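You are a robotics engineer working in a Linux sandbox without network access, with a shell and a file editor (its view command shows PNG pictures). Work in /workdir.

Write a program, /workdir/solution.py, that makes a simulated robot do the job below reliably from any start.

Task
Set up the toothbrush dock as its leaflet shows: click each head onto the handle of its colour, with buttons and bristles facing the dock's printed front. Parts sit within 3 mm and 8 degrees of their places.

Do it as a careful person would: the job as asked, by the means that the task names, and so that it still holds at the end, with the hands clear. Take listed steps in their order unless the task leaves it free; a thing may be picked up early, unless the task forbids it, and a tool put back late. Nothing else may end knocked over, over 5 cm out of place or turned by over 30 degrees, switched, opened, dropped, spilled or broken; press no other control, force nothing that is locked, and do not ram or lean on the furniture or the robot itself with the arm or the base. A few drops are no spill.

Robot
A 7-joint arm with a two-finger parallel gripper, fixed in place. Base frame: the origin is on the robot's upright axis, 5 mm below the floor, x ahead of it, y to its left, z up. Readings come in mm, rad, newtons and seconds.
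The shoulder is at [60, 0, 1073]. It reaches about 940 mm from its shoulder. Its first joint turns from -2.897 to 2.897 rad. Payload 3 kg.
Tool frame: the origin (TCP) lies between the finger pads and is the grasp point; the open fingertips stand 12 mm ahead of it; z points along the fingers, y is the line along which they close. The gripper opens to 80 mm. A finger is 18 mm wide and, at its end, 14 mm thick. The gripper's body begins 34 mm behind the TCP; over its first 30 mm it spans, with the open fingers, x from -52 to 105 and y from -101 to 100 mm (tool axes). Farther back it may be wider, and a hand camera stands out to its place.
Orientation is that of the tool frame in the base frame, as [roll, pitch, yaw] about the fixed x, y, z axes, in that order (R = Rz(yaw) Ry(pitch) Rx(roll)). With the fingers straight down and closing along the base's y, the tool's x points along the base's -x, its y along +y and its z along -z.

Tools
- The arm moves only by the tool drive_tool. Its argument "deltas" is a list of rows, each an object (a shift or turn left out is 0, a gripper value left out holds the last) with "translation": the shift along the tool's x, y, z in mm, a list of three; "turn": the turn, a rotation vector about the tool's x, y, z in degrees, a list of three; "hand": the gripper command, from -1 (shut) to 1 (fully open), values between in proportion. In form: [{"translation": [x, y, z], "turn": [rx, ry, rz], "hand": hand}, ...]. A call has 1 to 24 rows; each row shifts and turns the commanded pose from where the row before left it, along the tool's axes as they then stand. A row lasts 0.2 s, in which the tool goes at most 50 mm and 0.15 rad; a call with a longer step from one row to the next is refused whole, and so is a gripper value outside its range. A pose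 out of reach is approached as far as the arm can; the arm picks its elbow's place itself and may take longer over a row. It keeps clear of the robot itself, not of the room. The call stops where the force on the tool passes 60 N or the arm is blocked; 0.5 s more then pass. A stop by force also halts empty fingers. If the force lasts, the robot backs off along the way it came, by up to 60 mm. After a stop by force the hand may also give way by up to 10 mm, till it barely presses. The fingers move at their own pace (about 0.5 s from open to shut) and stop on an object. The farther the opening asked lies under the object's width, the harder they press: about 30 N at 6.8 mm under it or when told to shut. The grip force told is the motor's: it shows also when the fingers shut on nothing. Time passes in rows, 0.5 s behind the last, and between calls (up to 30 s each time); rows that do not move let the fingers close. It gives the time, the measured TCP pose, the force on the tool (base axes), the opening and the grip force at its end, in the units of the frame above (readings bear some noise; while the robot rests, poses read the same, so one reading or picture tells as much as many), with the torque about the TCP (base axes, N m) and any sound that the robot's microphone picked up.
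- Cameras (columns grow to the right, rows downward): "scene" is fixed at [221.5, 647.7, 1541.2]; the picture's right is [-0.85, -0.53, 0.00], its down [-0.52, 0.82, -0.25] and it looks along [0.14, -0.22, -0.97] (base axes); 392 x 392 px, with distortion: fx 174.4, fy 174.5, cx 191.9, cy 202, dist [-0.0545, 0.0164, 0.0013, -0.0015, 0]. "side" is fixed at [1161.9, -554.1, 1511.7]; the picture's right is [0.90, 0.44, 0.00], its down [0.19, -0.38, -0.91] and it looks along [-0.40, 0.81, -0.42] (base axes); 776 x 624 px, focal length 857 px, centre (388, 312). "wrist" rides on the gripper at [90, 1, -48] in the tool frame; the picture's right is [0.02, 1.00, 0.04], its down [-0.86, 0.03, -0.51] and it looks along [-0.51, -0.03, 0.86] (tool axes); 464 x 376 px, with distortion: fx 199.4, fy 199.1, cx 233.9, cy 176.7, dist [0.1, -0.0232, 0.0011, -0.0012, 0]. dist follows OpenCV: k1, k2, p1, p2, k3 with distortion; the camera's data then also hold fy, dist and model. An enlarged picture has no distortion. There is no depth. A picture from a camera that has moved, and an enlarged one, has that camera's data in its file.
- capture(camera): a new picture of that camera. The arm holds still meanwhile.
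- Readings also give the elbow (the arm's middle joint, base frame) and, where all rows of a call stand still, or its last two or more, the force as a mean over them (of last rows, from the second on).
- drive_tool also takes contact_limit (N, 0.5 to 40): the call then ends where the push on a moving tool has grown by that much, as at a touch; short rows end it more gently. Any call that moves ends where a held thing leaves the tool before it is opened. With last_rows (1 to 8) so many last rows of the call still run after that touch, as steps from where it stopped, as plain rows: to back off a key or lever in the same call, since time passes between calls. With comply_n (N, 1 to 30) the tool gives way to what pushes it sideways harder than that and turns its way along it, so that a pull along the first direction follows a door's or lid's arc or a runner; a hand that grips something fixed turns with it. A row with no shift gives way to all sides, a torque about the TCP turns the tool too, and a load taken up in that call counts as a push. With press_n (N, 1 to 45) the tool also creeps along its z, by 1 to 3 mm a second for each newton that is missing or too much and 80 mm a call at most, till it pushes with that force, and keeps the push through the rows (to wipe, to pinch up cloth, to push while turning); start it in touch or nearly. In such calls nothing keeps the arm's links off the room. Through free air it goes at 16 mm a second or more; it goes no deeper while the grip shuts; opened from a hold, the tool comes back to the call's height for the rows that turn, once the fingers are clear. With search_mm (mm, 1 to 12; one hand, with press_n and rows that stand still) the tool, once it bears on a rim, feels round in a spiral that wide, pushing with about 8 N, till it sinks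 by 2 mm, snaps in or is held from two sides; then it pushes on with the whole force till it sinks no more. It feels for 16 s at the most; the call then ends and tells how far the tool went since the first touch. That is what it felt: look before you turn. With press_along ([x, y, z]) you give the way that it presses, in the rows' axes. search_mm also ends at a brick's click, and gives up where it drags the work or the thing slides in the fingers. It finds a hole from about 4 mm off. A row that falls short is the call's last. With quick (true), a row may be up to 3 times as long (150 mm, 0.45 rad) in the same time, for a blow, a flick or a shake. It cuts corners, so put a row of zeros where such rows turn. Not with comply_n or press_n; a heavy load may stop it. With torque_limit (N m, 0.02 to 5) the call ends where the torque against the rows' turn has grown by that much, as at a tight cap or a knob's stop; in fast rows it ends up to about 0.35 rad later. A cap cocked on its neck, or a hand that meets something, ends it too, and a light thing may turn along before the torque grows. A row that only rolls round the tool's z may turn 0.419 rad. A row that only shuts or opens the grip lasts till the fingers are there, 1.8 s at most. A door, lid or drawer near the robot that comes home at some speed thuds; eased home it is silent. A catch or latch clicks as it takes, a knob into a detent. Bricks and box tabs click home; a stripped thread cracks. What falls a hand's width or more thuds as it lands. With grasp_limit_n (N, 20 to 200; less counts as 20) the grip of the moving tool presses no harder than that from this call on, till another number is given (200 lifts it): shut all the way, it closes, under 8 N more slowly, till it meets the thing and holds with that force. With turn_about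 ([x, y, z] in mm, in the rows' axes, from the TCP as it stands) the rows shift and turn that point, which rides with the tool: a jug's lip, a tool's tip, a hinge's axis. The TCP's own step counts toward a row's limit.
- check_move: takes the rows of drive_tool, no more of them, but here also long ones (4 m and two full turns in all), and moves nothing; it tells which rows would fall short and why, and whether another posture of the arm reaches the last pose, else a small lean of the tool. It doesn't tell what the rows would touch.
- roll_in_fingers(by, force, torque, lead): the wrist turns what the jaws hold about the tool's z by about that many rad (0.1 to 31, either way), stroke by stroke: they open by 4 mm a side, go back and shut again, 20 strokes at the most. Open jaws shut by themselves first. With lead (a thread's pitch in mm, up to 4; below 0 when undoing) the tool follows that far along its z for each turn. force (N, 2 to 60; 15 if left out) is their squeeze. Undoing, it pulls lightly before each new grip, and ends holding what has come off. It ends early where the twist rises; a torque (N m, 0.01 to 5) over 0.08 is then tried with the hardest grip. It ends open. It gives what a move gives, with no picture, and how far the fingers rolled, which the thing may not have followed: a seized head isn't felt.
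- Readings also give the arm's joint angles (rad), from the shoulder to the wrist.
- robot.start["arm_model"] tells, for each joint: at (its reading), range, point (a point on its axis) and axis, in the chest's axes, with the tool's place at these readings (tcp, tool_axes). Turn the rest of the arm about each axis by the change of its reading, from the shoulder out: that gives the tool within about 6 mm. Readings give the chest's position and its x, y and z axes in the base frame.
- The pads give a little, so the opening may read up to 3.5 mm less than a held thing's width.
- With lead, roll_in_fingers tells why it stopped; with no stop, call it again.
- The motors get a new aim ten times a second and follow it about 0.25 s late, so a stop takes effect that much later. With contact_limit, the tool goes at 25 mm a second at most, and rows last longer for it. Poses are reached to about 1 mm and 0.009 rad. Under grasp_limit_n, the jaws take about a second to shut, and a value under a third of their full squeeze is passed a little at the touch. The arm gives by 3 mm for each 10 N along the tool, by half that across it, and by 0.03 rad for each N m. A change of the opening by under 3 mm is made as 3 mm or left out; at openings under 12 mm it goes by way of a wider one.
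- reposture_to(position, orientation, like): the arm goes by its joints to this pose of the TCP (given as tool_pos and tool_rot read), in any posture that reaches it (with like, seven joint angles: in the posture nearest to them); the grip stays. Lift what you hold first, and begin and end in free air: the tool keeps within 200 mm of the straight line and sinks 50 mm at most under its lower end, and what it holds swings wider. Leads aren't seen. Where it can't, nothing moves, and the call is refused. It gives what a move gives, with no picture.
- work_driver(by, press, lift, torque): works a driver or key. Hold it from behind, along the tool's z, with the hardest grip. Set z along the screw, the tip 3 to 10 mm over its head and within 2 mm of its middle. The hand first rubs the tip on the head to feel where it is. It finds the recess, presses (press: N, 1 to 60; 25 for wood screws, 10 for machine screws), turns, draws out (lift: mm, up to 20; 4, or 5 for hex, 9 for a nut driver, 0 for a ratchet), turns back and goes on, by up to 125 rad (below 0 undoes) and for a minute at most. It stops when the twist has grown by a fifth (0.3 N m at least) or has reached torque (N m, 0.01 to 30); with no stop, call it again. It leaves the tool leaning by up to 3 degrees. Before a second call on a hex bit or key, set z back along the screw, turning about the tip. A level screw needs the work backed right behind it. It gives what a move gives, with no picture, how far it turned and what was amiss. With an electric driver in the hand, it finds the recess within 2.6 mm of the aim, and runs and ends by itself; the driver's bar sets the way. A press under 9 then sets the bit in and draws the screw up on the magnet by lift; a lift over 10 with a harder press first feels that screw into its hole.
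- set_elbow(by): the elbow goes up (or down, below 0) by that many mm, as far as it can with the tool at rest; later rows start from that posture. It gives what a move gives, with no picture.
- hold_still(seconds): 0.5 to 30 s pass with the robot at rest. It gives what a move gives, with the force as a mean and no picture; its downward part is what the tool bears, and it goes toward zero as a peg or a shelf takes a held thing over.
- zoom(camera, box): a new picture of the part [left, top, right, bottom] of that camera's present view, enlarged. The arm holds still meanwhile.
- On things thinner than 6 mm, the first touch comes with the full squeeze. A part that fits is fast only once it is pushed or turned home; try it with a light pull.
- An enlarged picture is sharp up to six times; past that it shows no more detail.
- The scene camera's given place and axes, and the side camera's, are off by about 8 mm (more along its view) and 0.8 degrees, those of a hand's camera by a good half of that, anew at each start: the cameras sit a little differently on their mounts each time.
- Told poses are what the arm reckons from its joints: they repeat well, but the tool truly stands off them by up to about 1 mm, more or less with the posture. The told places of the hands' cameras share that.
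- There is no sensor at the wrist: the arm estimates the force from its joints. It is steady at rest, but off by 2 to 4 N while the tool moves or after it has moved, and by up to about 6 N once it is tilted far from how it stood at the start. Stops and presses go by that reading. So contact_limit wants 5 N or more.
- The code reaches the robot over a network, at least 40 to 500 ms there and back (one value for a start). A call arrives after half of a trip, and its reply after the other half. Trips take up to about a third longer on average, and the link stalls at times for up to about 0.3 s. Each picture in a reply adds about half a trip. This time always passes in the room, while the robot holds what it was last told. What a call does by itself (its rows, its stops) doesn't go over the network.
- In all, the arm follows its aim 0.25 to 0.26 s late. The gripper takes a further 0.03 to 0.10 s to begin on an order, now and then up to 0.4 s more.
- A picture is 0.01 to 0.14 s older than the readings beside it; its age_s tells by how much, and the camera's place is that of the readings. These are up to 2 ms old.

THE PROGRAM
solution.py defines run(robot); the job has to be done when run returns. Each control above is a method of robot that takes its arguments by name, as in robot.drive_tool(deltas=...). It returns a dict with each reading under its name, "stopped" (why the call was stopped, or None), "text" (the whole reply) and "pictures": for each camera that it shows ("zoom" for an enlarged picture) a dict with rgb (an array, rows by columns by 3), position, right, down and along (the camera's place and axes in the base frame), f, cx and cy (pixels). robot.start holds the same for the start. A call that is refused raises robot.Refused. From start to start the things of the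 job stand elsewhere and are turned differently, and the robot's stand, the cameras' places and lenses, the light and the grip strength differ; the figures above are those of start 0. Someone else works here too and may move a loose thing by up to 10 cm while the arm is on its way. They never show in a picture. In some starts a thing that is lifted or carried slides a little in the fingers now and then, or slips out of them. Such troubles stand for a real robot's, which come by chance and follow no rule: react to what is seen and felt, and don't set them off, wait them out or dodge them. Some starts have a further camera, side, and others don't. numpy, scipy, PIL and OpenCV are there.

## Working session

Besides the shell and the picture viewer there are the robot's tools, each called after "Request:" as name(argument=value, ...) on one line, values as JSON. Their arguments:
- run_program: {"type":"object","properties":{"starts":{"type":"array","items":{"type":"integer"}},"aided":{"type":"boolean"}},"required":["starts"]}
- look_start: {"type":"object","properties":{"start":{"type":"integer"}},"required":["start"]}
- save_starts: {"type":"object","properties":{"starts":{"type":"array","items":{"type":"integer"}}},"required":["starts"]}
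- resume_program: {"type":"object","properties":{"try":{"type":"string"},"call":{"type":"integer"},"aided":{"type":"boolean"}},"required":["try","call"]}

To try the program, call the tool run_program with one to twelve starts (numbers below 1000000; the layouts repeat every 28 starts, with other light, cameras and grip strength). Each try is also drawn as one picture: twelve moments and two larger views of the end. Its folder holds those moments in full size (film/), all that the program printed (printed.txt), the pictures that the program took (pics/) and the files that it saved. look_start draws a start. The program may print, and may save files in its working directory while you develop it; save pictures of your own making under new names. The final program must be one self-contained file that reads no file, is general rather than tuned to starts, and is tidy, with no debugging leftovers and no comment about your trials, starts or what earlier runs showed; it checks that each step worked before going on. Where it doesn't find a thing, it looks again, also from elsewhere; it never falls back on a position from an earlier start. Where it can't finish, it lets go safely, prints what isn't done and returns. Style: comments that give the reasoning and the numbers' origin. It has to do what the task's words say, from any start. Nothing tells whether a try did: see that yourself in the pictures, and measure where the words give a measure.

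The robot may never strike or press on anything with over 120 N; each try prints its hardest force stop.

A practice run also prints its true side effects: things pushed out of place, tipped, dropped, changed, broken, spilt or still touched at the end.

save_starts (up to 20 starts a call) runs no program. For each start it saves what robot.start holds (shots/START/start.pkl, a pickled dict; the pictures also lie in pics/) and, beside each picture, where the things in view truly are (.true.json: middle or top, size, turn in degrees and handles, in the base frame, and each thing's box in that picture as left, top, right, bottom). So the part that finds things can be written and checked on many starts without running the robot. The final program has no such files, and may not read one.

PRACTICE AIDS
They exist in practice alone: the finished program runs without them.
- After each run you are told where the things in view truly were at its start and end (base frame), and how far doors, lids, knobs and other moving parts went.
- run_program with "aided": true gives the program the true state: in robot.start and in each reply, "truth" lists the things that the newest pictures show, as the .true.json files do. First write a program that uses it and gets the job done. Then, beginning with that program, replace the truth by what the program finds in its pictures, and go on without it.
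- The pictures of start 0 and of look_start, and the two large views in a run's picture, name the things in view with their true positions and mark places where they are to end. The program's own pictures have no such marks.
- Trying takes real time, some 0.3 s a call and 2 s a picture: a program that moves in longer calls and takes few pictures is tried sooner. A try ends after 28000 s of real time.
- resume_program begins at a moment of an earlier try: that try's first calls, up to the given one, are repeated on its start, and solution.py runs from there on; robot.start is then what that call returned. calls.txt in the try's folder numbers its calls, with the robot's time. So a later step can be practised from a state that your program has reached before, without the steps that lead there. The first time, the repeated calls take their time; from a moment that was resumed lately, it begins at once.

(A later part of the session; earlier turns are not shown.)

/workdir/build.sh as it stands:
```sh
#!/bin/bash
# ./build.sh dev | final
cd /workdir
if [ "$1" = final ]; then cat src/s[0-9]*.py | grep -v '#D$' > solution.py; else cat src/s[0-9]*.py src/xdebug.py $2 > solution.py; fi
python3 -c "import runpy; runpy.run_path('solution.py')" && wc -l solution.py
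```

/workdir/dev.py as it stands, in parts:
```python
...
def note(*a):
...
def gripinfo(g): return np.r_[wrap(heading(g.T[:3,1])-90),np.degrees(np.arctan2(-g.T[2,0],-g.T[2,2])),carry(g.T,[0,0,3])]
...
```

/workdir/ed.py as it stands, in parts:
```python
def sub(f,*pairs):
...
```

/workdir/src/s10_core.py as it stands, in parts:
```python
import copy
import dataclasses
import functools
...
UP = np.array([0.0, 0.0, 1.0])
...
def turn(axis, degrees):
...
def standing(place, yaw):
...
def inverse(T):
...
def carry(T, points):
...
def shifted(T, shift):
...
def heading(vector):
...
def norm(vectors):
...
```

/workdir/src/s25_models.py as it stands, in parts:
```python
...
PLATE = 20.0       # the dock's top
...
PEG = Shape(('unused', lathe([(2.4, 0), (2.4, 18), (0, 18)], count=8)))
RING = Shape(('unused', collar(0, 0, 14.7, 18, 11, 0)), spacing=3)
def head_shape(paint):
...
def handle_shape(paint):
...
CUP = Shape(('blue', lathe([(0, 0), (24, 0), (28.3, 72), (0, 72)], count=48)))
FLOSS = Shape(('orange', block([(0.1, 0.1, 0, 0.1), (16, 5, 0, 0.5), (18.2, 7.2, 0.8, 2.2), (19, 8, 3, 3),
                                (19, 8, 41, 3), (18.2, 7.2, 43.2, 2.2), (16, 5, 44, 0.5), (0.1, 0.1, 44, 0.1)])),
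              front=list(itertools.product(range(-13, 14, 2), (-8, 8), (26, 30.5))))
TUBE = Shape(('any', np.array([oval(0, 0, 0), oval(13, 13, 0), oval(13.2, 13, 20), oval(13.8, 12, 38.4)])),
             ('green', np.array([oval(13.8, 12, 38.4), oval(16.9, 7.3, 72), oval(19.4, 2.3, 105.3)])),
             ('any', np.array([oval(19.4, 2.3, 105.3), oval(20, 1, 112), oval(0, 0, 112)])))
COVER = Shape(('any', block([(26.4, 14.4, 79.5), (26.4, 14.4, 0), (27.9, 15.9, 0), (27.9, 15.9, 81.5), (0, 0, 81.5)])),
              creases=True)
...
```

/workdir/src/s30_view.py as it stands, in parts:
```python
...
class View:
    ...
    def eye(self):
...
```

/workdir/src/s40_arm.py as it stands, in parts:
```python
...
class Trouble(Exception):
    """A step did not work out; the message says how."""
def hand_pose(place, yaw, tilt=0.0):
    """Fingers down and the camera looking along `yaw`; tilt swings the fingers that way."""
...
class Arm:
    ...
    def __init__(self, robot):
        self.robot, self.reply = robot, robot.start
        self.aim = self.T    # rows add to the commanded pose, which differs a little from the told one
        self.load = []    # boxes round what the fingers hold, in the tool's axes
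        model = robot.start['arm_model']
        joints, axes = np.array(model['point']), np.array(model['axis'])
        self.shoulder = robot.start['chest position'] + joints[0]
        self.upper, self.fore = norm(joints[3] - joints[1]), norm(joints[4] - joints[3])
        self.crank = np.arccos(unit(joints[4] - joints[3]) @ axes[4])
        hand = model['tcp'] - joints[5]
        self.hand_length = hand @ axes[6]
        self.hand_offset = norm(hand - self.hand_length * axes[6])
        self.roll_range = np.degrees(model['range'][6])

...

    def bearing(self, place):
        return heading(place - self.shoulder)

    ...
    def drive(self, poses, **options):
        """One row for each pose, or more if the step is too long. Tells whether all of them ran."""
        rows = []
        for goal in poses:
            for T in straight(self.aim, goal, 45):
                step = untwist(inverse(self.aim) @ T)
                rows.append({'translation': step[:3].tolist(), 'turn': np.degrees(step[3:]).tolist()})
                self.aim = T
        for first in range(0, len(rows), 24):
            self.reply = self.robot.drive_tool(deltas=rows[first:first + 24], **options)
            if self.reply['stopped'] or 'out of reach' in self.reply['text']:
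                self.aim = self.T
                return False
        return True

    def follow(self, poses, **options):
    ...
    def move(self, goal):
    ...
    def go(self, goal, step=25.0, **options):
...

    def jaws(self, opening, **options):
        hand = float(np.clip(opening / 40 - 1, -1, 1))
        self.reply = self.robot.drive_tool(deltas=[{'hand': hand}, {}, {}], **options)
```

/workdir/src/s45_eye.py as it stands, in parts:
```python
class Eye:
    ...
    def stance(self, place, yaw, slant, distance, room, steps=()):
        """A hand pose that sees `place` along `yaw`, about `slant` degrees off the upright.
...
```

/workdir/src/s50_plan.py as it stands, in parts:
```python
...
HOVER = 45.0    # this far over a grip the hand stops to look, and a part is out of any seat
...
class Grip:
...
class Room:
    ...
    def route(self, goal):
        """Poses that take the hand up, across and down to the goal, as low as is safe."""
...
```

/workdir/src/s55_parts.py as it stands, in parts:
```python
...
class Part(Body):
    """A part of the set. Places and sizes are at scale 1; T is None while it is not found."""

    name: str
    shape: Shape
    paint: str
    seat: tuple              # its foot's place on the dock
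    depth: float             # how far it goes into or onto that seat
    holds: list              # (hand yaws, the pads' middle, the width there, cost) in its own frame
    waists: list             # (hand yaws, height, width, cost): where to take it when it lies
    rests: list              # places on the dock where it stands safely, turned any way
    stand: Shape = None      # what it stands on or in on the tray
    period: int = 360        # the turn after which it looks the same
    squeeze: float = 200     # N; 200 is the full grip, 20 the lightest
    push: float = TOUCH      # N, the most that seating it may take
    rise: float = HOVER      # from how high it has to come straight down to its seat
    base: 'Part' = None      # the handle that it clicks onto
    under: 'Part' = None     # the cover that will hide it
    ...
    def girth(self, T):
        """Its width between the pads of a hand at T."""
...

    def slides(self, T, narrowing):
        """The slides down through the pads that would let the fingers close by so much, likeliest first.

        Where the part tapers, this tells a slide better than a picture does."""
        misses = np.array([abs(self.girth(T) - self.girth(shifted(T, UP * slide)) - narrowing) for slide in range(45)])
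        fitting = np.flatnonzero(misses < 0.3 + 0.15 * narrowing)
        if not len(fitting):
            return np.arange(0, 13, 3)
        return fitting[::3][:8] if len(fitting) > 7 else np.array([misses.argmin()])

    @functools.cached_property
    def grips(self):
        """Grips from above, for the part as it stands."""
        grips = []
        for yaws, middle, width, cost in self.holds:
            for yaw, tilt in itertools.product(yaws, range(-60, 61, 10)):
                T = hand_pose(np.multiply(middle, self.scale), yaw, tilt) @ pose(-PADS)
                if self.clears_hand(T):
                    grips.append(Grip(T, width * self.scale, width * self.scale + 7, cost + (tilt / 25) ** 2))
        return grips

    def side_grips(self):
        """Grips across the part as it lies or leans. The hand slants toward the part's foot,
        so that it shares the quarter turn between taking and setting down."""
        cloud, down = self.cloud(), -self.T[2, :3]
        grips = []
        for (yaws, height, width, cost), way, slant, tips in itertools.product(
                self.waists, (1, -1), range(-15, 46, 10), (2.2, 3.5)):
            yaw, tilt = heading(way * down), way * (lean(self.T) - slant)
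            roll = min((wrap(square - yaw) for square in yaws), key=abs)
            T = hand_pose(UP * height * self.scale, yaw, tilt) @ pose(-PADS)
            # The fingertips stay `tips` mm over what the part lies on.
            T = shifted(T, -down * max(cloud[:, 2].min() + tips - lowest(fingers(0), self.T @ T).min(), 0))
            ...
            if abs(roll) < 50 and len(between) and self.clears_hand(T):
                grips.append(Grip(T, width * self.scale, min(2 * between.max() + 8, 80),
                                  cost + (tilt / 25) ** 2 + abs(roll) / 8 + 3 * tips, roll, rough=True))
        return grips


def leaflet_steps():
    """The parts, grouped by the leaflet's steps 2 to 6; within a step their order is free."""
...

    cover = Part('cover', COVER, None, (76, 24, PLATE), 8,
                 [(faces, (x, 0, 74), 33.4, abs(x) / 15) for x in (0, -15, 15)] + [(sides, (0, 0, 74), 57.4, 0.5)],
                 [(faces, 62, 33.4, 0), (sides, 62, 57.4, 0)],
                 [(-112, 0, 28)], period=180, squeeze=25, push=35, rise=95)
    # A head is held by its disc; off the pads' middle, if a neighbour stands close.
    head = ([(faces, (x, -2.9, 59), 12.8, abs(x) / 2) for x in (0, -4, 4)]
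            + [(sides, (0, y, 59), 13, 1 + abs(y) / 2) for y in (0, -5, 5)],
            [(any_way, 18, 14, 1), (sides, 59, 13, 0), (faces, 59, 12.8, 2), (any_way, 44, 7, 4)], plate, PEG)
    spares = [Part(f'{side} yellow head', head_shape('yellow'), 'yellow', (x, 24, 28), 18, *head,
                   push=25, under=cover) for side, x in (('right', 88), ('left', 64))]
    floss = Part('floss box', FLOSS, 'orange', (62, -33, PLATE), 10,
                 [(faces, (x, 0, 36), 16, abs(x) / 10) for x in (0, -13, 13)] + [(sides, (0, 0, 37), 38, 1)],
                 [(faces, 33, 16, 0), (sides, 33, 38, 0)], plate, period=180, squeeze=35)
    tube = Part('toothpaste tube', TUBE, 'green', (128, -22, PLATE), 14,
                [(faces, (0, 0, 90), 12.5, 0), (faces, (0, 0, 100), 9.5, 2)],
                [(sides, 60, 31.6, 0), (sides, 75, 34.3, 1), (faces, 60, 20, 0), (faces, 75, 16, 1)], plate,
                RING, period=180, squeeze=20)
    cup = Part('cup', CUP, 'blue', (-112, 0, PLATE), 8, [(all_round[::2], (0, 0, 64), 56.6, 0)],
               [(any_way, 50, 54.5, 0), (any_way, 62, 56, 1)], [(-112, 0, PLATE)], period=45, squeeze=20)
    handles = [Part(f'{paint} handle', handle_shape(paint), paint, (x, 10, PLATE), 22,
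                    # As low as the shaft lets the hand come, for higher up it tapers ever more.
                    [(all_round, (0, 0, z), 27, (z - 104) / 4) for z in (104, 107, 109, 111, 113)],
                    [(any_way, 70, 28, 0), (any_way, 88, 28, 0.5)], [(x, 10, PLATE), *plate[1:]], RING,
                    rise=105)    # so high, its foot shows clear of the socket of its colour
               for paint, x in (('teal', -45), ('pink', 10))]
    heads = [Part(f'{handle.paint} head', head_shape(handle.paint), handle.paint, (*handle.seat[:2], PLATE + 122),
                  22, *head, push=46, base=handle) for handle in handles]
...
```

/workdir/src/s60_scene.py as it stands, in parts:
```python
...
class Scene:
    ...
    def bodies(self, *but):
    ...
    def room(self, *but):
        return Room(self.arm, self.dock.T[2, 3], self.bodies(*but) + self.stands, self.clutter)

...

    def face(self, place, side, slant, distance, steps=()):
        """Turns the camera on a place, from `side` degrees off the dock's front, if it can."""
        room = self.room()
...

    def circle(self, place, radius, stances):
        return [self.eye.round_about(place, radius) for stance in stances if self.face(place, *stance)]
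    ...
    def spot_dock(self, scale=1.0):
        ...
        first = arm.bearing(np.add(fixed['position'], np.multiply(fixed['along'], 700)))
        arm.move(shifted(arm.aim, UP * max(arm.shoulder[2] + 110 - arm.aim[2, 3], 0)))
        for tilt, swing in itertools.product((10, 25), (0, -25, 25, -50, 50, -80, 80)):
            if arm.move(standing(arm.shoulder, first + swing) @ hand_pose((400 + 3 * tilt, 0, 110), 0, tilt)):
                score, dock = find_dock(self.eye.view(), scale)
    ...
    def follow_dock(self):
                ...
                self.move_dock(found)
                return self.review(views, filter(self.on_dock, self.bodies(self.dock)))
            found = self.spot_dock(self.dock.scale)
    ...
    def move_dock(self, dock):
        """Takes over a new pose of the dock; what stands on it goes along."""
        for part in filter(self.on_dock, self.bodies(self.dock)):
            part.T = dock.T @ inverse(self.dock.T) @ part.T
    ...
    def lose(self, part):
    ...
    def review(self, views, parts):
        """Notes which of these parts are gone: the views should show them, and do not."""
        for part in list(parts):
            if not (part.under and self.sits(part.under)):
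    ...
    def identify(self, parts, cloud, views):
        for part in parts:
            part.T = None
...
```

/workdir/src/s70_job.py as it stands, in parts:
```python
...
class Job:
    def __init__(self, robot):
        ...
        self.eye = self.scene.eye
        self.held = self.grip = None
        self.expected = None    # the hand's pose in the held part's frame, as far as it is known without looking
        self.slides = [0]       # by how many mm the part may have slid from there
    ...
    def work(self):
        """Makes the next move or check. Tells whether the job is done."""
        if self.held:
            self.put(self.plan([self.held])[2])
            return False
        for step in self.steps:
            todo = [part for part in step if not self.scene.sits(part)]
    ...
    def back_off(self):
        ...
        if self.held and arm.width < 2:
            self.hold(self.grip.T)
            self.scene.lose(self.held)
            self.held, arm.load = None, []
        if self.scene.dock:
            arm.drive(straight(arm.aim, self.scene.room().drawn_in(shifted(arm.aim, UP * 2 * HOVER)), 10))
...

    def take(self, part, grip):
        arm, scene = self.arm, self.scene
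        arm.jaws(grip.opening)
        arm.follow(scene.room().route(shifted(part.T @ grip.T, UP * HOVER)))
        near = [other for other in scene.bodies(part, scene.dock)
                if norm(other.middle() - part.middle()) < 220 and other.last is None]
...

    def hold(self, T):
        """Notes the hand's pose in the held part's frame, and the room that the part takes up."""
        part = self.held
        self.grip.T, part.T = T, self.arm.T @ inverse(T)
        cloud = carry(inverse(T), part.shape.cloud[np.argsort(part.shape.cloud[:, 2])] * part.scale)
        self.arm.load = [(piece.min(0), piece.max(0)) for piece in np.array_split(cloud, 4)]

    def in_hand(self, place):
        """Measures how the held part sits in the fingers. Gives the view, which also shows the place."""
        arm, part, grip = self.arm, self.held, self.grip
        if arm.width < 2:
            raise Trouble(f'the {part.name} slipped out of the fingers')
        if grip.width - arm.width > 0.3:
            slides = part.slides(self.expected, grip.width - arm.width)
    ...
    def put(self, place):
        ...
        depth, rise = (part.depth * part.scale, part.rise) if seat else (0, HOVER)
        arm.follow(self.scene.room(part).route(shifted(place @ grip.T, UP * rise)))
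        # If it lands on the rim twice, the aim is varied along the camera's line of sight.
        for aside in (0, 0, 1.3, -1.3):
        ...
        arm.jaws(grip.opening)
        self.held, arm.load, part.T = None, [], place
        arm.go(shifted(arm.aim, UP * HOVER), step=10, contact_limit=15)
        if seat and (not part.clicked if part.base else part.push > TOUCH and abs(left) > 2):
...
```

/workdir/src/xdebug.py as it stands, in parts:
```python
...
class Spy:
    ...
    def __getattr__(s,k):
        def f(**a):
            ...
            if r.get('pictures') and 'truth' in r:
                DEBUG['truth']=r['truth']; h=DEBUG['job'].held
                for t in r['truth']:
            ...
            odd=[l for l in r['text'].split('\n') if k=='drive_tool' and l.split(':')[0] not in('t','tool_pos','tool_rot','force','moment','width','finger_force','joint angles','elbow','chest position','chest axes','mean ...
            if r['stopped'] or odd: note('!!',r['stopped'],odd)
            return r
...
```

View /workdir/runs/014_start13/film.png

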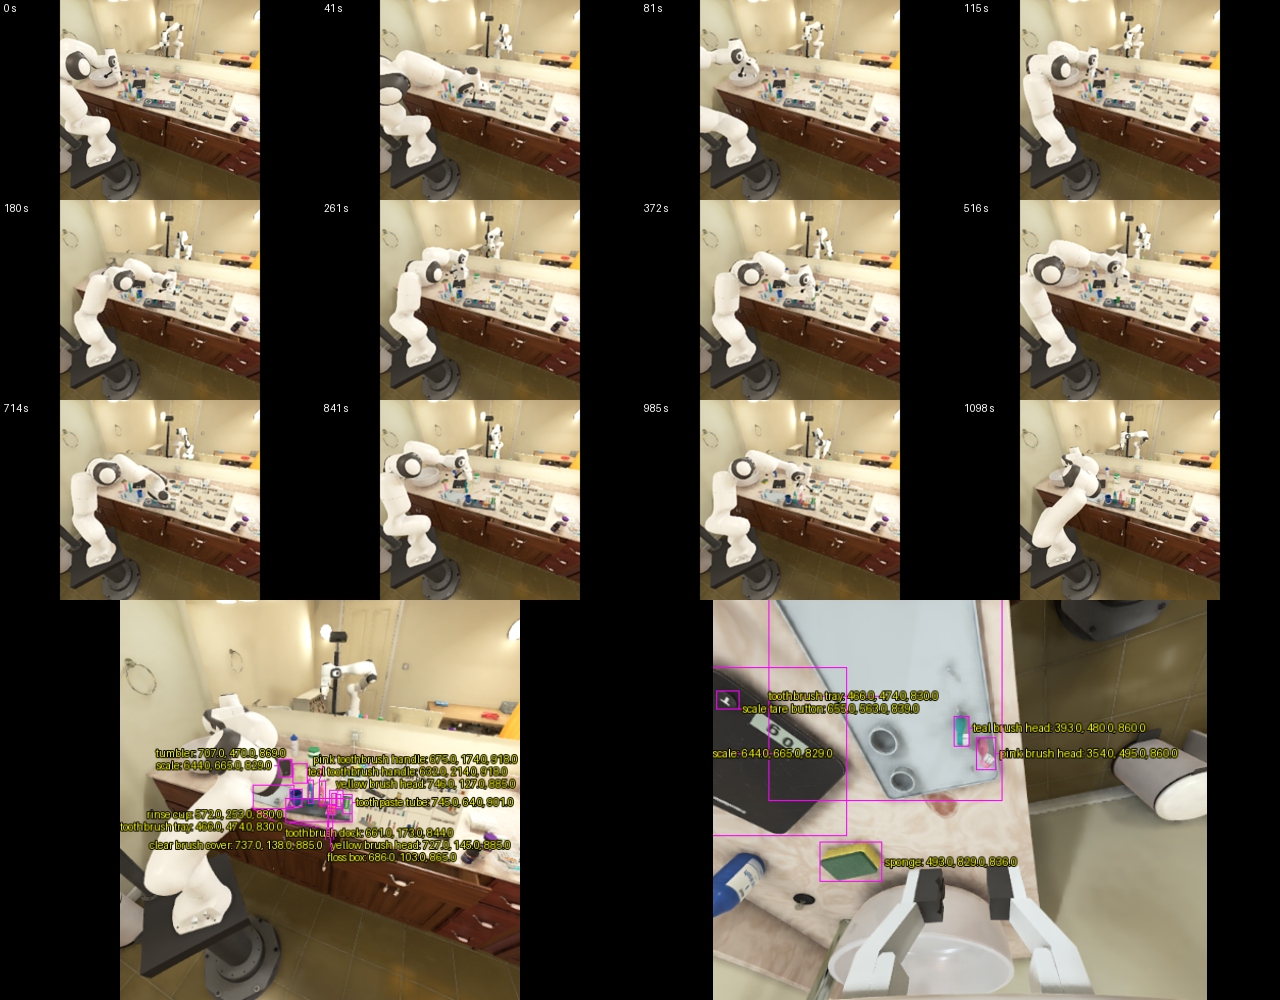

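```bash
cd /workdir && grep '!!' runs/014_start9/log.txt | head -2 | cut -c1-500; grep -h '!!' runs/01[234]_start*/log.txt | grep -v "so far'\]" | grep -v snap | cut -c1-150 | sed 's/^[0-9]* //' | sed 's/[0-9.]\+/N/g' | sort | uniq -c | sort -rn | head -20
```

```text
1 !! stopped in row 2: the arm was blocked (arm near the robot's body); the commanded pose is now the measured one ['stops so far: 1', "stopped in row 2: the arm was blocked (arm near the robot's body); the commanded pose is now the measured one"]
2 !! None ['stops so far: 1']
    279 !! None ['stops so far: N']
     17 !! None ['out of reach, approached as far as the arm can: row N (row N: joint N at its end (N is at the shoulder); short by N mm and N rad)']
      4 !! None ['out of reach, approached as far as the arm can: row N (row N: joint N at its end (N is at the shoulder); short by N mm and N rad)
      2 !! None ["out of reach, approached as far as the arm can: row N (row N: the arm would meet the robot's body; short by N mm and N rad)"]
      1 !! stopped in row N: the held thing left the tool; the commanded pose is now the measured one ['stopped in row N: the held thing left the tool; th
      1 !! stopped in row N: the held thing left the tool; the commanded pose is now the measured one ['stopped in row N: the held thing left the tool; t
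      1 !! stopped in row N: the force on the tool changed by as much as was asked; the commanded pose now lies on the row's line, as far along as the too
      1 !! stopped in row N: the arm was blocked (arm near the robot's body); the commanded pose is now the measured one ['stops so far: N', "stopped in row
      1 !! None ['out of reach, approached as far as the arm can: row N (row N: joint N at its end (N is at the shoulder); short by N mm and N rad)'
```

```bash
cd /workdir && cp -r src /tmp/src_bak_015 && python3 - <<'E'
from ed import sub
import re
sub('s40_arm.py',
"""        self.load = []    # boxes round what the fingers hold, in the tool's axes
""",
"""        self.held = self.grip = None    # the part in the fingers, and how they hold it
        self.load = []    # boxes round that part, in the tool's axes
""",
"""    def bearing(self, place):""",
'''    def hold(self, T):
        """Notes the hand's pose in the held part's frame, and the room that the part takes up."""
        part = self.held
        self.grip.T, part.T = T, self.T @ inverse(T)
        cloud = carry(inverse(T), part.shape.cloud[np.argsort(part.shape.cloud[:, 2])] * part.scale)
        self.load = [(piece.min(0), piece.max(0)) for piece in np.array_split(cloud, 4)]

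    def forget_part(self):
        self.held, self.grip, self.load = None, None, []

    def bearing(self, place):''',
"""            if self.reply['stopped'] or 'out of reach' in self.reply['text']:
""",
"""            if self.held:
                self.hold(self.grip.T)
            if self.reply['stopped'] or 'out of reach' in self.reply['text']:
""",
"""    def jaws(self, opening, **options):""",
'''    def wound_up(self):
        """Whether the first joint points far away from the hand.

        While the upper arm stands upright, the first and third joints can drift against each
        other without moving the hand. Later the first one then runs into its end."""
        return abs(np.degrees(self.reply['joint angles'][0]) - self.bearing(self.T[:3, 3])) > 75

    def unwind(self):
        """Brings the arm into the upright plane through the hand, which has to be in free air."""
        like = np.multiply(self.robot.start['joint angles'], [0, 1, 0, 1, 0, 1, 0])
        like[0] = np.radians(self.bearing(self.T[:3, 3]))
        with contextlib.suppress(self.robot.Refused):    # the posture that it has may still do
            self.reply = self.robot.reposture_to(position=list(self.reply['tool_pos']),
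                                                 orientation=list(self.reply['tool_rot']), like=like.tolist())
            self.aim = self.T
        note('unwind', like, np.array(self.reply['joint angles']), self.reply['text'][-200:].replace('\\n', '|'))  #D

    def jaws(self, opening, **options):''')
sub('s10_core.py',"import copy\n","import contextlib\nimport copy\n")
sub('s55_parts.py',
("    def slides(self","    @functools"),
'''    def slides(self, T, narrowing):
        """The slides down through the pads that would let the fingers close by so much, likeliest first.

        Where the part tapers, this tells a slide better than a picture does."""
        losses = self.girth(T) - np.array([self.girth(shifted(T, UP * slide)) for slide in range(45)])
        if losses[5] < 0.3 and narrowing < 2:    # on straight sides the pads have merely settled
            narrowing = 0
        misses = abs(losses - narrowing)
        fitting = np.flatnonzero(misses < misses.min() + 0.3)
        return fitting[:22:3] if len(fitting) > 7 else np.array([misses.argmin()])

''',
"(hand yaws, the pads' middle, the width there, cost)","(hand yaws, the pads' middle, cost)",
"(hand yaws, height, width, cost)","(hand yaws, height, cost)",
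"for yaws, middle, width, cost in self.holds","for yaws, middle, cost in self.holds",
"""                    grips.append(Grip(T, width * self.scale, width * self.scale + 7, cost + (tilt / 25) ** 2))
""","""                    width = self.girth(T)
                    grips.append(Grip(T, width, width + 7, cost + (tilt / 25) ** 2))
""",
"for (yaws, height, width, cost), way","for (yaws, height, cost), way",
"Grip(T, width * self.scale, min(","Grip(T, self.girth(turn('z', roll) @ T), min(",
("    cover = Part('cover'","    heads = [Part(f'{handle"),
'''    cover = Part('cover', COVER, None, (76, 24, PLATE), 8,
                 [(faces, (x, 0, 74), abs(x) / 15) for x in (0, -15, 15)] + [(sides, (0, 0, 74), 0.5)],
                 [(faces + sides, 62, 0)], [(-112, 0, 28)], period=180, squeeze=25, push=35, rise=95)
    # A head is held by its disc; off the pads' middle, if a neighbour stands close.
    head = ([(faces, (x, -2.9, 59), abs(x) / 2) for x in (0, -4, 4)]
            + [(sides, (0, y, 59), 1 + abs(y) / 2) for y in (0, -5, 5)],
            [(any_way, 18, 1), (sides, 59, 0), (faces, 59, 2), (any_way, 44, 4)], plate, PEG)
    spares = [Part(f'{side} yellow head', head_shape('yellow'), 'yellow', (x, 24, 28), 18, *head,
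                   push=25, under=cover) for side, x in (('right', 88), ('left', 64))]
    floss = Part('floss box', FLOSS, 'orange', (62, -33, PLATE), 10,
                 [(faces, (x, 0, 36), abs(x) / 10) for x in (0, -13, 13)] + [(sides, (0, 0, 37), 1)],
                 [(faces + sides, 33, 0)], plate, period=180, squeeze=35)
    tube = Part('toothpaste tube', TUBE, 'green', (128, -22, PLATE), 14,
                [(faces, (0, 0, 90), 0), (faces, (0, 0, 100), 2)],
                [(faces + sides, 60, 0), (faces + sides, 75, 1)], plate, RING, period=180, squeeze=20)
    cup = Part('cup', CUP, 'blue', (-112, 0, PLATE), 8, [(all_round[::2], (0, 0, 64), 0)],
               [(any_way, 50, 0), (any_way, 62, 1)], [(-112, 0, PLATE)], period=45, squeeze=20)
    handles = [Part(f'{paint} handle', handle_shape(paint), paint, (x, 10, PLATE), 22,
                    # As low as the shaft lets the hand come, for higher up it tapers ever more.
                    [(all_round, (0, 0, z), (z - 104) / 4) for z in (104, 107, 109, 111, 113)],
                    [(any_way, 70, 0), (any_way, 88, 0.5)], [(x, 10, PLATE), *plate[1:]], RING,
                    rise=105)    # so high, its foot shows clear of the socket of its colour
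               for paint, x in (('teal', -45), ('pink', 10))]
''')
sub('s60_scene.py',
"self.bodies(*but) + self.stands","self.bodies(self.arm.held, *but) + self.stands",
("    def face(self","    def circle"),
'''    def docked(self):
        return list(filter(self.on_dock, self.bodies(self.dock, self.arm.held)))

    def aloft(self, bearing, tilt=0):
        """A hand pose in front of the counter, as high as its tallest things, with the upper arm upright."""
        return standing(self.arm.shoulder, bearing) @ hand_pose((420 + 2 * tilt, 0, 110), 0, tilt)

    def travel(self, T):
        """Takes the hand to T round all that is known. Tells whether T was within reach."""
        arm, room = self.arm, self.room()
        for _ in range(2):
            arrived = arm.drive(room.route(T))
            if arm.reply['stopped']:
                raise Trouble(f"a move ended early ({arm.reply['stopped']})")
            if not arm.wound_up() or (arrived and arm.held):
                break
            arm.drive(room.route(self.aloft(np.clip(arm.bearing(arm.T[:3, 3]), -60, 60))))
            arm.unwind()
        return arrived

    def face(self, place, side, slant, distance, steps=()):
        """Turns the camera on a place, from `side` degrees off the dock's front, if it can."""
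        T = self.eye.stance(place, heading(self.dock.T[:3, 1]) + side, slant, distance, self.room(), steps)
        return T is not None and (self.travel(T) or norm((self.arm.T - T)[:3, 3]) < 30)

''',
"""        arm.move(shifted(arm.aim, UP * max(arm.shoulder[2] + 110 - arm.aim[2, 3], 0)))
""","""        go = self.travel if self.dock else arm.move
""",
"if arm.move(standing(arm.shoulder, first + swing) @ hand_pose((400 + 3 * tilt, 0, 110), 0, tilt)):","if go(self.aloft(first + swing, tilt)):",
"self.review(views, filter(self.on_dock, self.bodies(self.dock)))","self.review(views, self.docked())",
"for part in filter(self.on_dock, self.bodies(self.dock)):","for part in self.docked():",
"for part in list(parts):","for part in parts:")
sub('s60_scene.py',("        arm, room = self.arm, self.room()\n        for _ in range(2):","    def face"),
'''        arm, room = self.arm, self.room()
        for again in (False, True):
            if arm.wound_up() and (again or not arm.held):    # a part goes out over the floor only at need
                if arm.drive(room.route(self.aloft(np.clip(arm.bearing(arm.T[:3, 3]), -60, 60)))):
                    arm.unwind()
            arrived = arm.drive(room.route(T))
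            if arm.reply['stopped']:
                raise Trouble(f"a move ended early ({arm.reply['stopped']})")
            if arrived or not arm.wound_up():
                break
        return arrived

''')
sub('s70_job.py',
"        self.held = self.grip = None\n","",
("    def hold(self, T):","    def in_hand"),"",
"""            self.hold(self.grip.T)
            self.scene.lose(self.held)
            self.held, arm.load = None, []
""","""            self.scene.lose(arm.held)
            arm.forget_part()
""",
"        arm.follow(scene.room().route(shifted(part.T @ grip.T, UP * HOVER)))\n","        self.hover(part.T @ grip.T, HOVER)\n",
"        arm.follow(self.scene.room(part).route(shifted(place @ grip.T, UP * rise)))\n","        self.hover(place @ grip.T, rise)\n",
"        self.held, arm.load, part.T = None, [], place\n","        arm.forget_part()\n        part.T = place\n",
"    def take(self, part, grip):",
'''    def hover(self, T, height):
        if not self.scene.travel(shifted(T, UP * height)):
            raise Trouble('a place was out of reach')

    def take(self, part, grip):''')
p='src/s70_job.py'; s=open(p).read()
s=s.replace('self.held','self.arm.held').replace('self.grip','self.arm.grip').replace('self.hold(','arm.hold(')
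s=s.replace("self.arm.held, self.arm.grip = part, dataclasses","arm.held, arm.grip = part, dataclasses").replace("if self.arm.held and arm.width","if arm.held and arm.width").replace("grip.width - arm.width > 0.3:","grip.width - arm.width > 0.35:    # the reading wavers by 0.3 mm")
open(p,'w').write(s)
E
cat > /tmp/t.py <<'E'
import sys; sys.path.insert(0,'/workdir')
from dev import *
for p in sum(leaflet_steps(),[])[1:7]:
  for sc in (0.93,1.07):
    p=copy.copy(p); p.__dict__.pop('grips',None); p.scale=sc; t=time.time(); G=p.grips; t=time.time()-t
    seen=set()
    for g in sorted(G,key=lambda g:g.cost):
        i=gripinfo(g); k=(round(i[0])%180 if 'handle' not in p.name and p.name!='cup' else 0,round(i[4]),abs(round(i[1])))
        if k in seen or k[2] not in (0,30): continue
        seen.add(k); print(p.name[-8:],sc,k,'%.1f'%(g.width/sc),*[p.slides(g.T,n)[[0,-1]] for n in (0,.5,1,2,7,18)])
E
python3 /tmp/t.py
```

```text
low head 0.93 (0, 55, 0) 12.8 [ 0 12] [ 0 12] [ 0 12] [15 15] [16 37] [16 37]
low head 0.93 (90, 55, 0) 13.0 [0 9] [0 9] [0 9] [13 13] [15 15] [16 37]
low head 0.93 (0, 55, 30) 12.8 [ 0 15] [ 0 15] [ 0 15] [18 18] [18 18] [19 40]
low head 0.93 (90, 55, 30) 13.0 [ 0 12] [ 0 12] [ 0 12] [15 15] [18 18] [19 40]
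low head 1.07 (0, 63, 0) 12.8 [ 0 15] [ 0 15] [ 0 15] [16 16] [17 17] [18 39]
low head 1.07 (90, 63, 0) 13.0 [0 9] [0 9] [0 9] [13 13] [16 16] [17 38]
low head 1.07 (0, 63, 30) 12.8 [ 0 18] [ 0 18] [ 0 18] [19 19] [19 19] [20 41]
low head 1.07 (90, 63, 30) 13.0 [ 0 12] [ 0 12] [ 0 12] [16 16] [18 18] [20 41]
cover 0.93 (0, 69, 0) 31.8 [ 0 15] [ 0 15] [ 0 15] [ 0 15] [ 0 15] [16 37]
cover 0.93 (90, 69, 0) 55.8 [ 0 15] [ 0 15] [ 0 15] [ 0 15] [ 0 15] [ 0 15]
cover 0.93 (0, 69, 30) 31.8 [ 0 18] [ 0 18] [ 0 18] [ 0 18] [ 0 18] [20 41]
cover 0.93 (90, 69, 30) 55.8 [ 0 18] [ 0 18] [ 0 18] [ 0 18] [ 0 18] [ 0 18]
cover 1.07 (0, 79, 0) 31.8 [ 0 15] [ 0 15] [ 0 15] [ 0 15] [ 0 15] [18 39]
cover 1.07 (90, 79, 0) 55.8 [ 0 15] [ 0 15] [ 0 15] [ 0 15] [ 0 15] [ 0 15]
cover 1.07 (0, 79, 30) 31.8 [ 0 18] [ 0 18] [ 0 18] [ 0 18] [ 0 18] [20 20]
cover 1.07 (90, 79, 30) 55.8 [ 0 18] [ 0 18] [ 0 18] [ 0 18] [ 0 18] [ 0 18]
ste tube 0.93 (0, 84, 0) 11.8 [0 0] [2 2] [3 3] [7 7] [23 23] [30 42]
ste tube 0.93 (0, 84, 30) 12.8 [0 0] [1 1] [3 3] [6 6] [23 23] [33 42]
ste tube 0.93 (0, 93, 0) 8.7 [0 0] [2 2] [3 3] [7 7] [20 20] [21 42]
ste tube 0.93 (0, 93, 30) 9.8 [0 0] [1 1] [4 4] [6 6] [22 22] [24 42]
ste tube 1.07 (0, 96, 0) 11.3 [0 0] [2 2] [3 3] [7 7] [24 24] [33 42]
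ste tube 1.07 (0, 96, 30) 12.0 [0 0] [2 2] [3 3] [7 7] [23 23] [36 42]
ste tube 1.07 (0, 107, 0) 8.3 [0 0] [2 2] [4 4] [7 7] [20 20] [22 43]
ste tube 1.07 (0, 107, 30) 9.0 [0 0] [2 2] [3 3] [7 7] [22 22] [25 43]
loss box 0.93 (0, 33, 0) 16.0 [ 0 12] [ 0 12] [ 0 12] [14 14] [16 16] [17 38]
loss box 0.93 (90, 34, 0) 38.0 [ 0 12] [ 0 12] [ 0 12] [14 14] [15 15] [15 15]
loss box 0.93 (0, 33, 30) 16.0 [ 0 15] [ 0 15] [ 0 15] [17 17] [19 19] [20 41]
loss box 0.93 (90, 34, 30) 38.0 [ 0 15] [ 0 15] [ 0 15] [16 16] [18 18] [18 18]
loss box 1.07 (0, 39, 0) 16.0 [ 0 12] [ 0 12] [ 0 12] [15 15] [17 17] [18 39]
loss box 1.07 (90, 40, 0) 38.0 [ 0 12] [ 0 12] [ 0 12] [14 14] [16 16] [16 16]
loss box 1.07 (0, 39, 30) 16.0 [ 0 15] [ 0 15] [ 0 15] [18 18] [20 20] [21 42]
loss box 1.07 (90, 40, 30) 38.0 [ 0 15] [ 0 15] [ 0 15] [17 17] [19 19] [19 19]
cup 0.93 (0, 60, 0) 56.5 [ 0 15] [ 0 15] [ 0 15] [ 0 15] [ 0 15] [ 0 15]
cup 0.93 (0, 60, 30) 56.5 [ 0 18] [ 0 18] [ 0 18] [19 19] [19 19] [19 19]
cup 1.07 (0, 68, 0) 56.5 [ 0 15] [ 0 15] [ 0 15] [ 0 15] [ 0 15] [ 0 15]
cup 1.07 (0, 68, 30) 56.5 [ 0 18] [ 0 18] [ 0 18] [ 0 18] [ 0 18] [ 0 18]
l handle 0.93 (0, 101, 0) 26.8 [0 0] [3 3] [4 4] [8 8] [17 17] [22 37]
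l handle 0.93 (0, 97, 30) 28.0 [0 0] [4 4] [6 6] [10 10] [22 22] [29 44]
l handle 0.93 (0, 103, 0) 26.5 [0 0] [2 2] [3 3] [7 7] [15 15] [20 35]
l handle 0.93 (0, 100, 30) 27.6 [0 0] [2 2] [5 5] [8 8] [20 20] [26 26]
l handle 0.93 (0, 105, 0) 25.8 [0 0] [3 3] [4 4] [6 6] [15 15] [18 33]
l handle 0.93 (0, 101, 30) 27.2 [0 0] [3 3] [4 4] [9 9] [19 19] [25 40]
l handle 0.93 (0, 103, 30) 26.8 [0 0] [2 2] [3 3] [8 8] [17 17] [23 38]
l handle 0.93 (0, 105, 30) 26.2 [0 0] [3 3] [4 4] [7 7] [16 16] [21 36]
l handle 1.07 (0, 121, 0) 25.5 [0 0] [2 2] [4 4] [5 5] [14 14] [19 37]
l handle 1.07 (0, 117, 30) 26.8 [0 0] [1 1] [4 4] [9 9] [18 18] [26 26]
l handle 1.07 (0, 119, 30) 26.5 [0 0] [1 1] [4 4] [8 8] [17 17] [24 42]
l handle 1.07 (0, 121, 30) 25.8 [0 0] [2 2] [5 5] [7 7] [16 16] [22 40]
```

```bash
cd /workdir && sed -i "s/DEBUG\['job'\].held/DEBUG['job'].arm.held/" src/xdebug.py && sed -i "s/if r\['stopped'\] or odd:/odd=[l for l in odd if not l.startswith('stopped')]\n            if r['stopped'] or odd:/" src/xdebug.py && ./build.sh dev && python3 -m pyflakes solution.py 2>&1 | head; grep -n "self.arm.held\|self.arm.grip" src/s70_job.py
```

```text
1726 solution.py
python3.13: No module named pyflakes
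39:        if not self.arm.held:
44:        if self.arm.held:
45:            self.put(self.plan([self.arm.held])[2])
79:            if self.arm.held:
80:                taking = [(0, self.arm.grip)]
155:        arm, part, grip = self.arm, self.arm.held, self.arm.grip
171:        scene, part = self.scene, self.arm.held
183:            if self.arm.grip.rough:    # so slanted, the camera may well look past the dock
192:        arm, part, grip = self.arm, self.arm.held, self.arm.grip
214:        arm, part, grip = self.arm, self.arm.held, self.arm.grip
260:        part, scene = self.arm.held, self.scene
262:            self.arm.grip.rough = True
263:            taking = [(0, self.arm.grip)]
```

Request:
run_program(starts=[0,3,9,10,13], aided=true)

```text
start 0: the program ran to its end; ended at 940 s after 494 calls; force stops 0; side effects: none; picture: runs/015_start0/film.png
truly, at the start (base frame, mm): toothbrush dock middle [547.0, 575.0, 848.0], turned -23.0 degrees; teal toothbrush handle middle [220.0, 792.0, 900.0], turned 99.0 degrees; pink toothbrush handle middle [167.0, 825.0, 900.0], turned -94.0 degrees; yellow brush head middle [121.0, 747.0, 862.0], turned 176.0 degrees; yellow brush head middle [138.0, 694.0, 862.0], turned 27.0 degrees; clear brush cover middle [287.0, 740.0, 870.0], turned 31.0 degrees; floss box middle [259.0, 645.0, 851.0], turned -146.0 degrees; toothpaste tube middle [304.0, 630.0, 885.0], turned -149.0 degrees; rinse cup middle [356.0, 718.0, 865.0], turned -54.0 degrees; teal brush head middle [193.0, 669.0, 862.0], turned -119.0 degrees; pink brush head middle [189.0, 705.0, 862.0], turned -80.0 degrees
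truly, at the end (base frame, mm): toothbrush dock middle [547.0, 575.0, 848.0], turned -23.0 degrees; teal toothbrush handle middle [509.0, 602.0, 916.0], turned -21.0 degrees; pink toothbrush handle middle [560.0, 581.0, 916.0], turned -26.0 degrees; yellow brush head middle [636.0, 561.0, 886.0], turned -25.0 degrees; yellow brush head middle [614.0, 571.0, 886.0], turned -24.0 degrees; clear brush cover middle [626.0, 567.0, 886.0], turned -25.0 degrees; floss box middle [590.0, 522.0, 867.0], turned 156.0 degrees; toothpaste tube middle [654.0, 505.0, 900.0], turned -23.0 degrees; rinse cup middle [446.0, 619.0, 881.0], turned 55.0 degrees; teal brush head middle [509.0, 601.0, 999.0], turned -25.0 degrees; pink brush head middle [560.0, 580.0, 999.0], turned -23.0 degrees; printer power key middle [646.0, 678.0, 869.0], slid to -0.0 (shut 0.0, open 2.0); next name key middle [680.0, 678.0, 869.0], slid to -0.0 (shut 0.0, open 2.0); print key middle [714.0, 677.0, 869.0], slid to -0.0 (shut 0.0, open 2.0); label printer middle [699.0, 733.0, 847.0], turned -1.0 degrees; tumbler middle [497.0, 785.0, 875.0], turned -45.0 degrees
truly, parts that move: printer power key slides from 0 (shut) to 2 (open) mm: -0 at the start, -0 to -0 on the way, -0 at the end; next name key slides from 0 (shut) to 2 (open) mm: -0 at the start, -0 to -0 on the way, -0 at the end; print key slides from 0 (shut) to 2 (open) mm: -0 at the start, -0 to -0 on the way, -0 at the end; left drawer slides from 0 (shut) to 340 (open) mm: 53.8 at the start, 53.8 to 53.8 on the way, 53.8 at the end; scale tare button slides from 0 (shut) to 2 (open) mm: -0 at the start, -0 to -0 on the way, -0 at the end; tape cover turns from 0 (shut) to 115 (open) degrees: -0 at the start, -0 to -0 on the way, -0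 at the end; thermometer key slides from 0 (shut) to 1 (open) mm: -0 at the start, -0 to -0 on the way, -0 at the end; soap dispenser pump slides from 0 (shut) to 13 (open) mm: -0 at the start, -0 to -0 on the way, -0 at the end

start 3: the program ran to its end; ended at 878 s after 493 calls; force stops 0; side effects: none; picture: runs/015_start3/film.png
truly, at the start (base frame, mm): toothbrush dock middle [648.0, 205.0, 839.0], turned -43.0 degrees; teal toothbrush handle middle [443.0, 534.0, 892.0], turned 34.0 degrees; pink toothbrush handle middle [395.0, 574.0, 892.0], turned -77.0 degrees; yellow brush head middle [337.0, 490.0, 853.0], turned 154.0 degrees; yellow brush head middle [388.0, 434.0, 853.0], turned -77.0 degrees; clear brush cover middle [472.0, 487.0, 861.0], turned -173.0 degrees; floss box middle [460.0, 406.0, 842.0], turned -140.0 degrees; toothpaste tube middle [502.0, 359.0, 876.0], turned -130.0 degrees; rinse cup middle [548.0, 431.0, 856.0], turned 4.0 degrees; teal brush head middle [360.0, 460.0, 853.0], turned 27.0 degrees; pink brush head middle [427.0, 427.0, 853.0], turned -122.0 degrees; toothbrush tray middle [445.0, 468.0, 826.0], turned -40.0 degrees
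truly, at the end (base frame, mm): toothbrush dock middle [648.0, 205.0, 839.0], turned -43.0 degrees; teal toothbrush handle middle [622.0, 243.0, 908.0], turned -42.0 degrees; pink toothbrush handle middle [662.0, 205.0, 908.0], turned -41.0 degrees; yellow brush head middle [727.0, 161.0, 877.0], turned -44.0 degrees; yellow brush head middle [710.0, 177.0, 877.0], turned -43.0 degrees; clear brush cover middle [719.0, 170.0, 877.0], turned -43.0 degrees; floss box middle [671.0, 138.0, 858.0], turned 137.0 degrees; toothpaste tube middle [725.0, 101.0, 892.0], turned -43.0 degrees; rinse cup middle [566.0, 281.0, 872.0], turned 23.0 degrees; teal brush head middle [621.0, 242.0, 991.0], turned -45.0 degrees; pink brush head middle [661.0, 204.0, 991.0], turned -43.0 degrees; print key middle [853.0, 229.0, 860.0], slid to -0.0 (shut 0.0, open 2.0); next name key middle [841.0, 261.0, 860.0], slid to -0.0 (shut 0.0, open 2.0); printer power key middle [830.0, 293.0, 860.0], slid to -0.0 (shut 0.0, open 2.0); label printer middle [900.0, 263.0, 838.0], turned -70.0 degrees; thermometer key middle [932.0, 112.0, 827.0], slid to -0.0 (shut 0.0, open 1.0)
truly, parts that move: print key slides from 0 (shut) to 2 (open) mm: -0 at the start, -0 to -0 on the way, -0 at the end; next name key slides from 0 (shut) to 2 (open) mm: -0 at the start, -0 to -0 on the way, -0 at the end; printer power key slides from 0 (shut) to 2 (open) mm: -0 at the start, -0 to -0 on the way, -0 at the end; left drawer slides from 0 (shut) to 340 (open) mm: 0 at the start, 0 to 0 on the way, 0 at the end; scale tare button slides from 0 (shut) to 2 (open) mm: -0 at the start, -0 to -0 on the way, -0 at the end; tape cover turns from 0 (shut) to 115 (open) degrees: -0 at the start, -0 to -0 on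 the way, -0 at the end; thermometer key slides from 0 (shut) to 1 (open) mm: -0 at the start, -0 to -0 on the way, -0 at the end

start 9: the program ran to its end; ended at 5648 s after 2759 calls; force stops 0; side effects: none; picture: runs/015_start9/film.png
truly, at the start (base frame, mm): toothbrush dock middle [537.0, 546.0, 849.0], turned -31.0 degrees; teal toothbrush handle middle [211.0, 743.0, 904.0], turned -62.0 degrees; pink toothbrush handle middle [156.0, 776.0, 904.0], turned -96.0 degrees; yellow brush head middle [184.0, 613.0, 864.0], turned -103.0 degrees; yellow brush head middle [158.0, 669.0, 864.0], turned 16.0 degrees; clear brush cover middle [267.0, 717.0, 872.0], turned 152.0 degrees; floss box middle [247.0, 581.0, 852.0], turned 94.0 degrees; toothpaste tube middle [300.0, 571.0, 887.0], turned -52.0 degrees; rinse cup middle [320.0, 639.0, 867.0], turned 130.0 degrees; teal brush head middle [121.0, 697.0, 864.0], turned 158.0 degrees; pink brush head middle [185.0, 645.0, 864.0], turned -65.0 degrees
truly, at the end (base frame, mm): toothbrush dock middle [537.0, 546.0, 849.0], turned -31.0 degrees; teal toothbrush handle middle [211.0, 743.0, 904.0], turned -62.0 degrees; pink toothbrush handle middle [156.0, 776.0, 904.0], turned -96.0 degrees; yellow brush head middle [606.0, 532.0, 889.0], turned -30.0 degrees; yellow brush head middle [627.0, 520.0, 889.0], turned -32.0 degrees; clear brush cover middle [618.0, 527.0, 888.0], turned -31.0 degrees; floss box middle [574.0, 484.0, 869.0], turned -31.0 degrees; toothpaste tube middle [639.0, 460.0, 904.0], turned 149.0 degrees; rinse cup middle [252.0, 682.0, 867.0], turned 129.0 degrees; teal brush head middle [121.0, 697.0, 864.0], turned 158.0 degrees; pink brush head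 middle [185.0, 645.0, 864.0], turned -65.0 degrees; toothbrush dock leaflet middle [865.0, 318.0, 958.0], turned -31.0 degrees; cough syrup cap middle [1055.0, 62.0, 914.0], turned -92.0 degrees
truly, parts that move: print key slides from 0 (shut) to 2 (open) mm: -0 at the start, -0 to -0 on the way, -0 at the end; next name key slides from 0 (shut) to 2 (open) mm: -0 at the start, -0 to -0 on the way, -0 at the end; printer power key slides from 0 (shut) to 2 (open) mm: -0 at the start, -0 to -0 on the way, -0 at the end; scale tare button slides from 0 (shut) to 2 (open) mm: -0 at the start, -0 to -0 on the way, -0 at the end; soap dispenser pump slides from 0 (shut) to 13 (open) mm: -0 at the start, -0 to -0 on the way, -0 at the end; left drawer slides from 0 (shut) to 340 (open) mm: 0 at the start, 0 to 0 on the way, 0 at the end; thermometer key slides from 0 (shut) to 1 (open) mm: -0 at the start, -0 to -0 on the way, -0 at the end; tape cover turns from 0 (shut) to 115 (open) degrees: -0 at the start, -0 to -0 on the way, -0 at the end
Stopped: the cup was not found.
Not done: the toothpaste tube has not been seen in its place.
Not done: the floss box has not been seen in its place.
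Not done: the cup has not been seen in its place.
Not done: the teal handle has not been seen in its place.
Not done: the pink handle has not been seen in its place.
Not done: the teal head has not been seen in its place.
Not done: the pink head has not been seen in its place.

start 10: the program ran to its end; ended at 948 s after 524 calls; force stops 0; side effects: none; picture: runs/015_start10/film.png
truly, at the start (base frame, mm): toothbrush dock middle [567.0, 545.0, 837.0], turned -48.0 degrees; teal toothbrush handle middle [250.0, 798.0, 892.0], turned -128.0 degrees; pink toothbrush handle middle [195.0, 834.0, 892.0], turned -129.0 degrees; yellow brush head middle [126.0, 764.0, 851.0], turned 170.0 degrees; yellow brush head middle [157.0, 712.0, 851.0], turned 13.0 degrees; clear brush cover middle [312.0, 747.0, 859.0], turned -103.0 degrees; floss box middle [293.0, 653.0, 840.0], turned -19.0 degrees; toothpaste tube middle [329.0, 621.0, 875.0], turned -78.0 degrees; rinse cup middle [375.0, 720.0, 854.0], turned -142.0 degrees; teal brush head middle [216.0, 670.0, 851.0], turned -124.0 degrees; pink brush head middle [216.0, 706.0, 851.0], turned -59.0 degrees
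truly, at the end (base frame, mm): toothbrush dock middle [567.0, 545.0, 837.0], turned -48.0 degrees; teal toothbrush handle middle [543.0, 587.0, 909.0], turned -47.0 degrees; pink toothbrush handle middle [581.0, 544.0, 909.0], turned -47.0 degrees; yellow brush head middle [647.0, 493.0, 876.0], turned -50.0 degrees; yellow brush head middle [630.0, 511.0, 876.0], turned -50.0 degrees; clear brush cover middle [639.0, 503.0, 876.0], turned -48.0 degrees; floss box middle [586.0, 474.0, 856.0], turned 132.0 degrees; toothpaste tube middle [640.0, 430.0, 892.0], turned 132.0 degrees; rinse cup middle [489.0, 631.0, 871.0], turned -56.0 degrees; teal brush head middle [542.0, 586.0, 996.0], turned -46.0 degrees; pink brush head middle [581.0, 543.0, 996.0], turned -46.0 degrees; print key middle [698.0, 688.0, 857.0], slid to -0.0 (shut 0.0, open 2.0); next name key middle [671.0, 708.0, 857.0], slid to -0.0 (shut 0.0, open 2.0); printer power key middle [644.0, 729.0, 857.0], slid to -0.0 (shut 0.0, open 2.0); teaspoon middle [567.0, 752.0, 819.0], turned 58.0 degrees; tumbler middle [510.0, 808.0, 857.0], turned -37.0 degrees
truly, parts that move: printer power key slides from 0 (shut) to 2 (open) mm: -0 at the start, -0 to -0 on the way, -0 at the end; next name key slides from 0 (shut) to 2 (open) mm: -0 at the start, -0 to -0 on the way, -0 at the end; print key slides from 0 (shut) to 2 (open) mm: -0 at the start, -0 to -0 on the way, -0 at the end; left drawer slides from 0 (shut) to 340 (open) mm: 37 at the start, 37 to 37 on the way, 37 at the end; scale tare button slides from 0 (shut) to 2 (open) mm: -0 at the start, -0 to -0 on the way, -0 at the end; soap dispenser pump slides from 0 (shut) to 13 (open) mm: -0 at the start, -0 to -0 on the way, -0 at the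 end; thermometer key slides from 0 (shut) to 2 (open) mm: -0 at the start, -0 to -0 on the way, -0 at the end

start 13: the program ran to its end; ended at 967 s after 551 calls; force stops 0; side effects: none; picture: runs/015_start13/film.png
truly, at the start (base frame, mm): toothbrush dock middle [662.0, 174.0, 844.0], turned -42.0 degrees; teal toothbrush handle middle [482.0, 542.0, 901.0], turned 105.0 degrees; pink toothbrush handle middle [442.0, 597.0, 901.0], turned -165.0 degrees; yellow brush head middle [334.0, 550.0, 859.0], turned 180.0 degrees; yellow brush head middle [426.0, 451.0, 859.0], turned -139.0 degrees; clear brush cover middle [503.0, 473.0, 868.0], turned 10.0 degrees; floss box middle [444.0, 376.0, 847.0], turned -42.0 degrees; toothpaste tube middle [496.0, 345.0, 884.0], turned 99.0 degrees; rinse cup middle [543.0, 404.0, 863.0], turned -163.0 degrees; teal brush head middle [393.0, 480.0, 859.0], turned -67.0 degrees; pink brush head middle [354.0, 495.0, 859.0], turned -10.0 degrees; toothbrush tray middle [466.0, 474.0, 830.0], turned -54.0 degrees; scale tare button middle [655.0, 563.0, 839.0], slid to -0.0 (shut 0.0, open 2.0); tumbler middle [707.0, 470.0, 869.0], turned -83.0 degrees; scale middle [644.0, 665.0, 829.0], turned -27.0 degrees
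truly, at the end (base frame, mm): toothbrush dock middle [662.0, 174.0, 844.0], turned -42.0 degrees; teal toothbrush handle middle [633.0, 214.0, 918.0], turned -41.0 degrees; pink toothbrush handle middle [677.0, 175.0, 918.0], turned -41.0 degrees; yellow brush head middle [729.0, 147.0, 885.0], turned -40.0 degrees; yellow brush head middle [748.0, 130.0, 885.0], turned -42.0 degrees; clear brush cover middle [740.0, 140.0, 885.0], turned 138.0 degrees; floss box middle [687.0, 104.0, 865.0], turned -42.0 degrees; toothpaste tube middle [747.0, 66.0, 901.0], turned -42.0 degrees; rinse cup middle [573.0, 254.0, 880.0], turned -176.0 degrees; teal brush head middle [632.0, 213.0, 1007.0], turned -43.0 degrees; pink brush head middle [676.0, 174.0, 1007.0], turned -43.0 degrees; printer power key middle [895.0, 269.0, 864.0], slid to -0.0 (shut 0.0, open 2.0); next name key middle [918.0, 244.0, 864.0], slid to -0.0 (shut 0.0, open 2.0); print key middle [940.0, 218.0, 864.0], slid to -0.0 (shut 0.0, open 2.0); teaspoon middle [802.0, 381.0, 826.0], turned -6.0 degrees; toothbrush dock leaflet middle [933.0, -133.0, 952.0], turned -50.0 degrees
truly, parts that move: scale tare button slides from 0 (shut) to 2 (open) mm: -0 at the start, -0 to -0 on the way, -0 at the end; printer power key slides from 0 (shut) to 2 (open) mm: -0 at the start, -0 to -0 on the way, -0 at the end; left drawer slides from 0 (shut) to 340 (open) mm: 42.2 at the start, 42.2 to 42.2 on the way, 42.2 at the end; next name key slides from 0 (shut) to 2 (open) mm: -0 at the start, -0 to -0 on the way, -0 at the end; print key slides from 0 (shut) to 2 (open) mm: -0 at the start, -0 to -0 on the way, -0 at the end
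```

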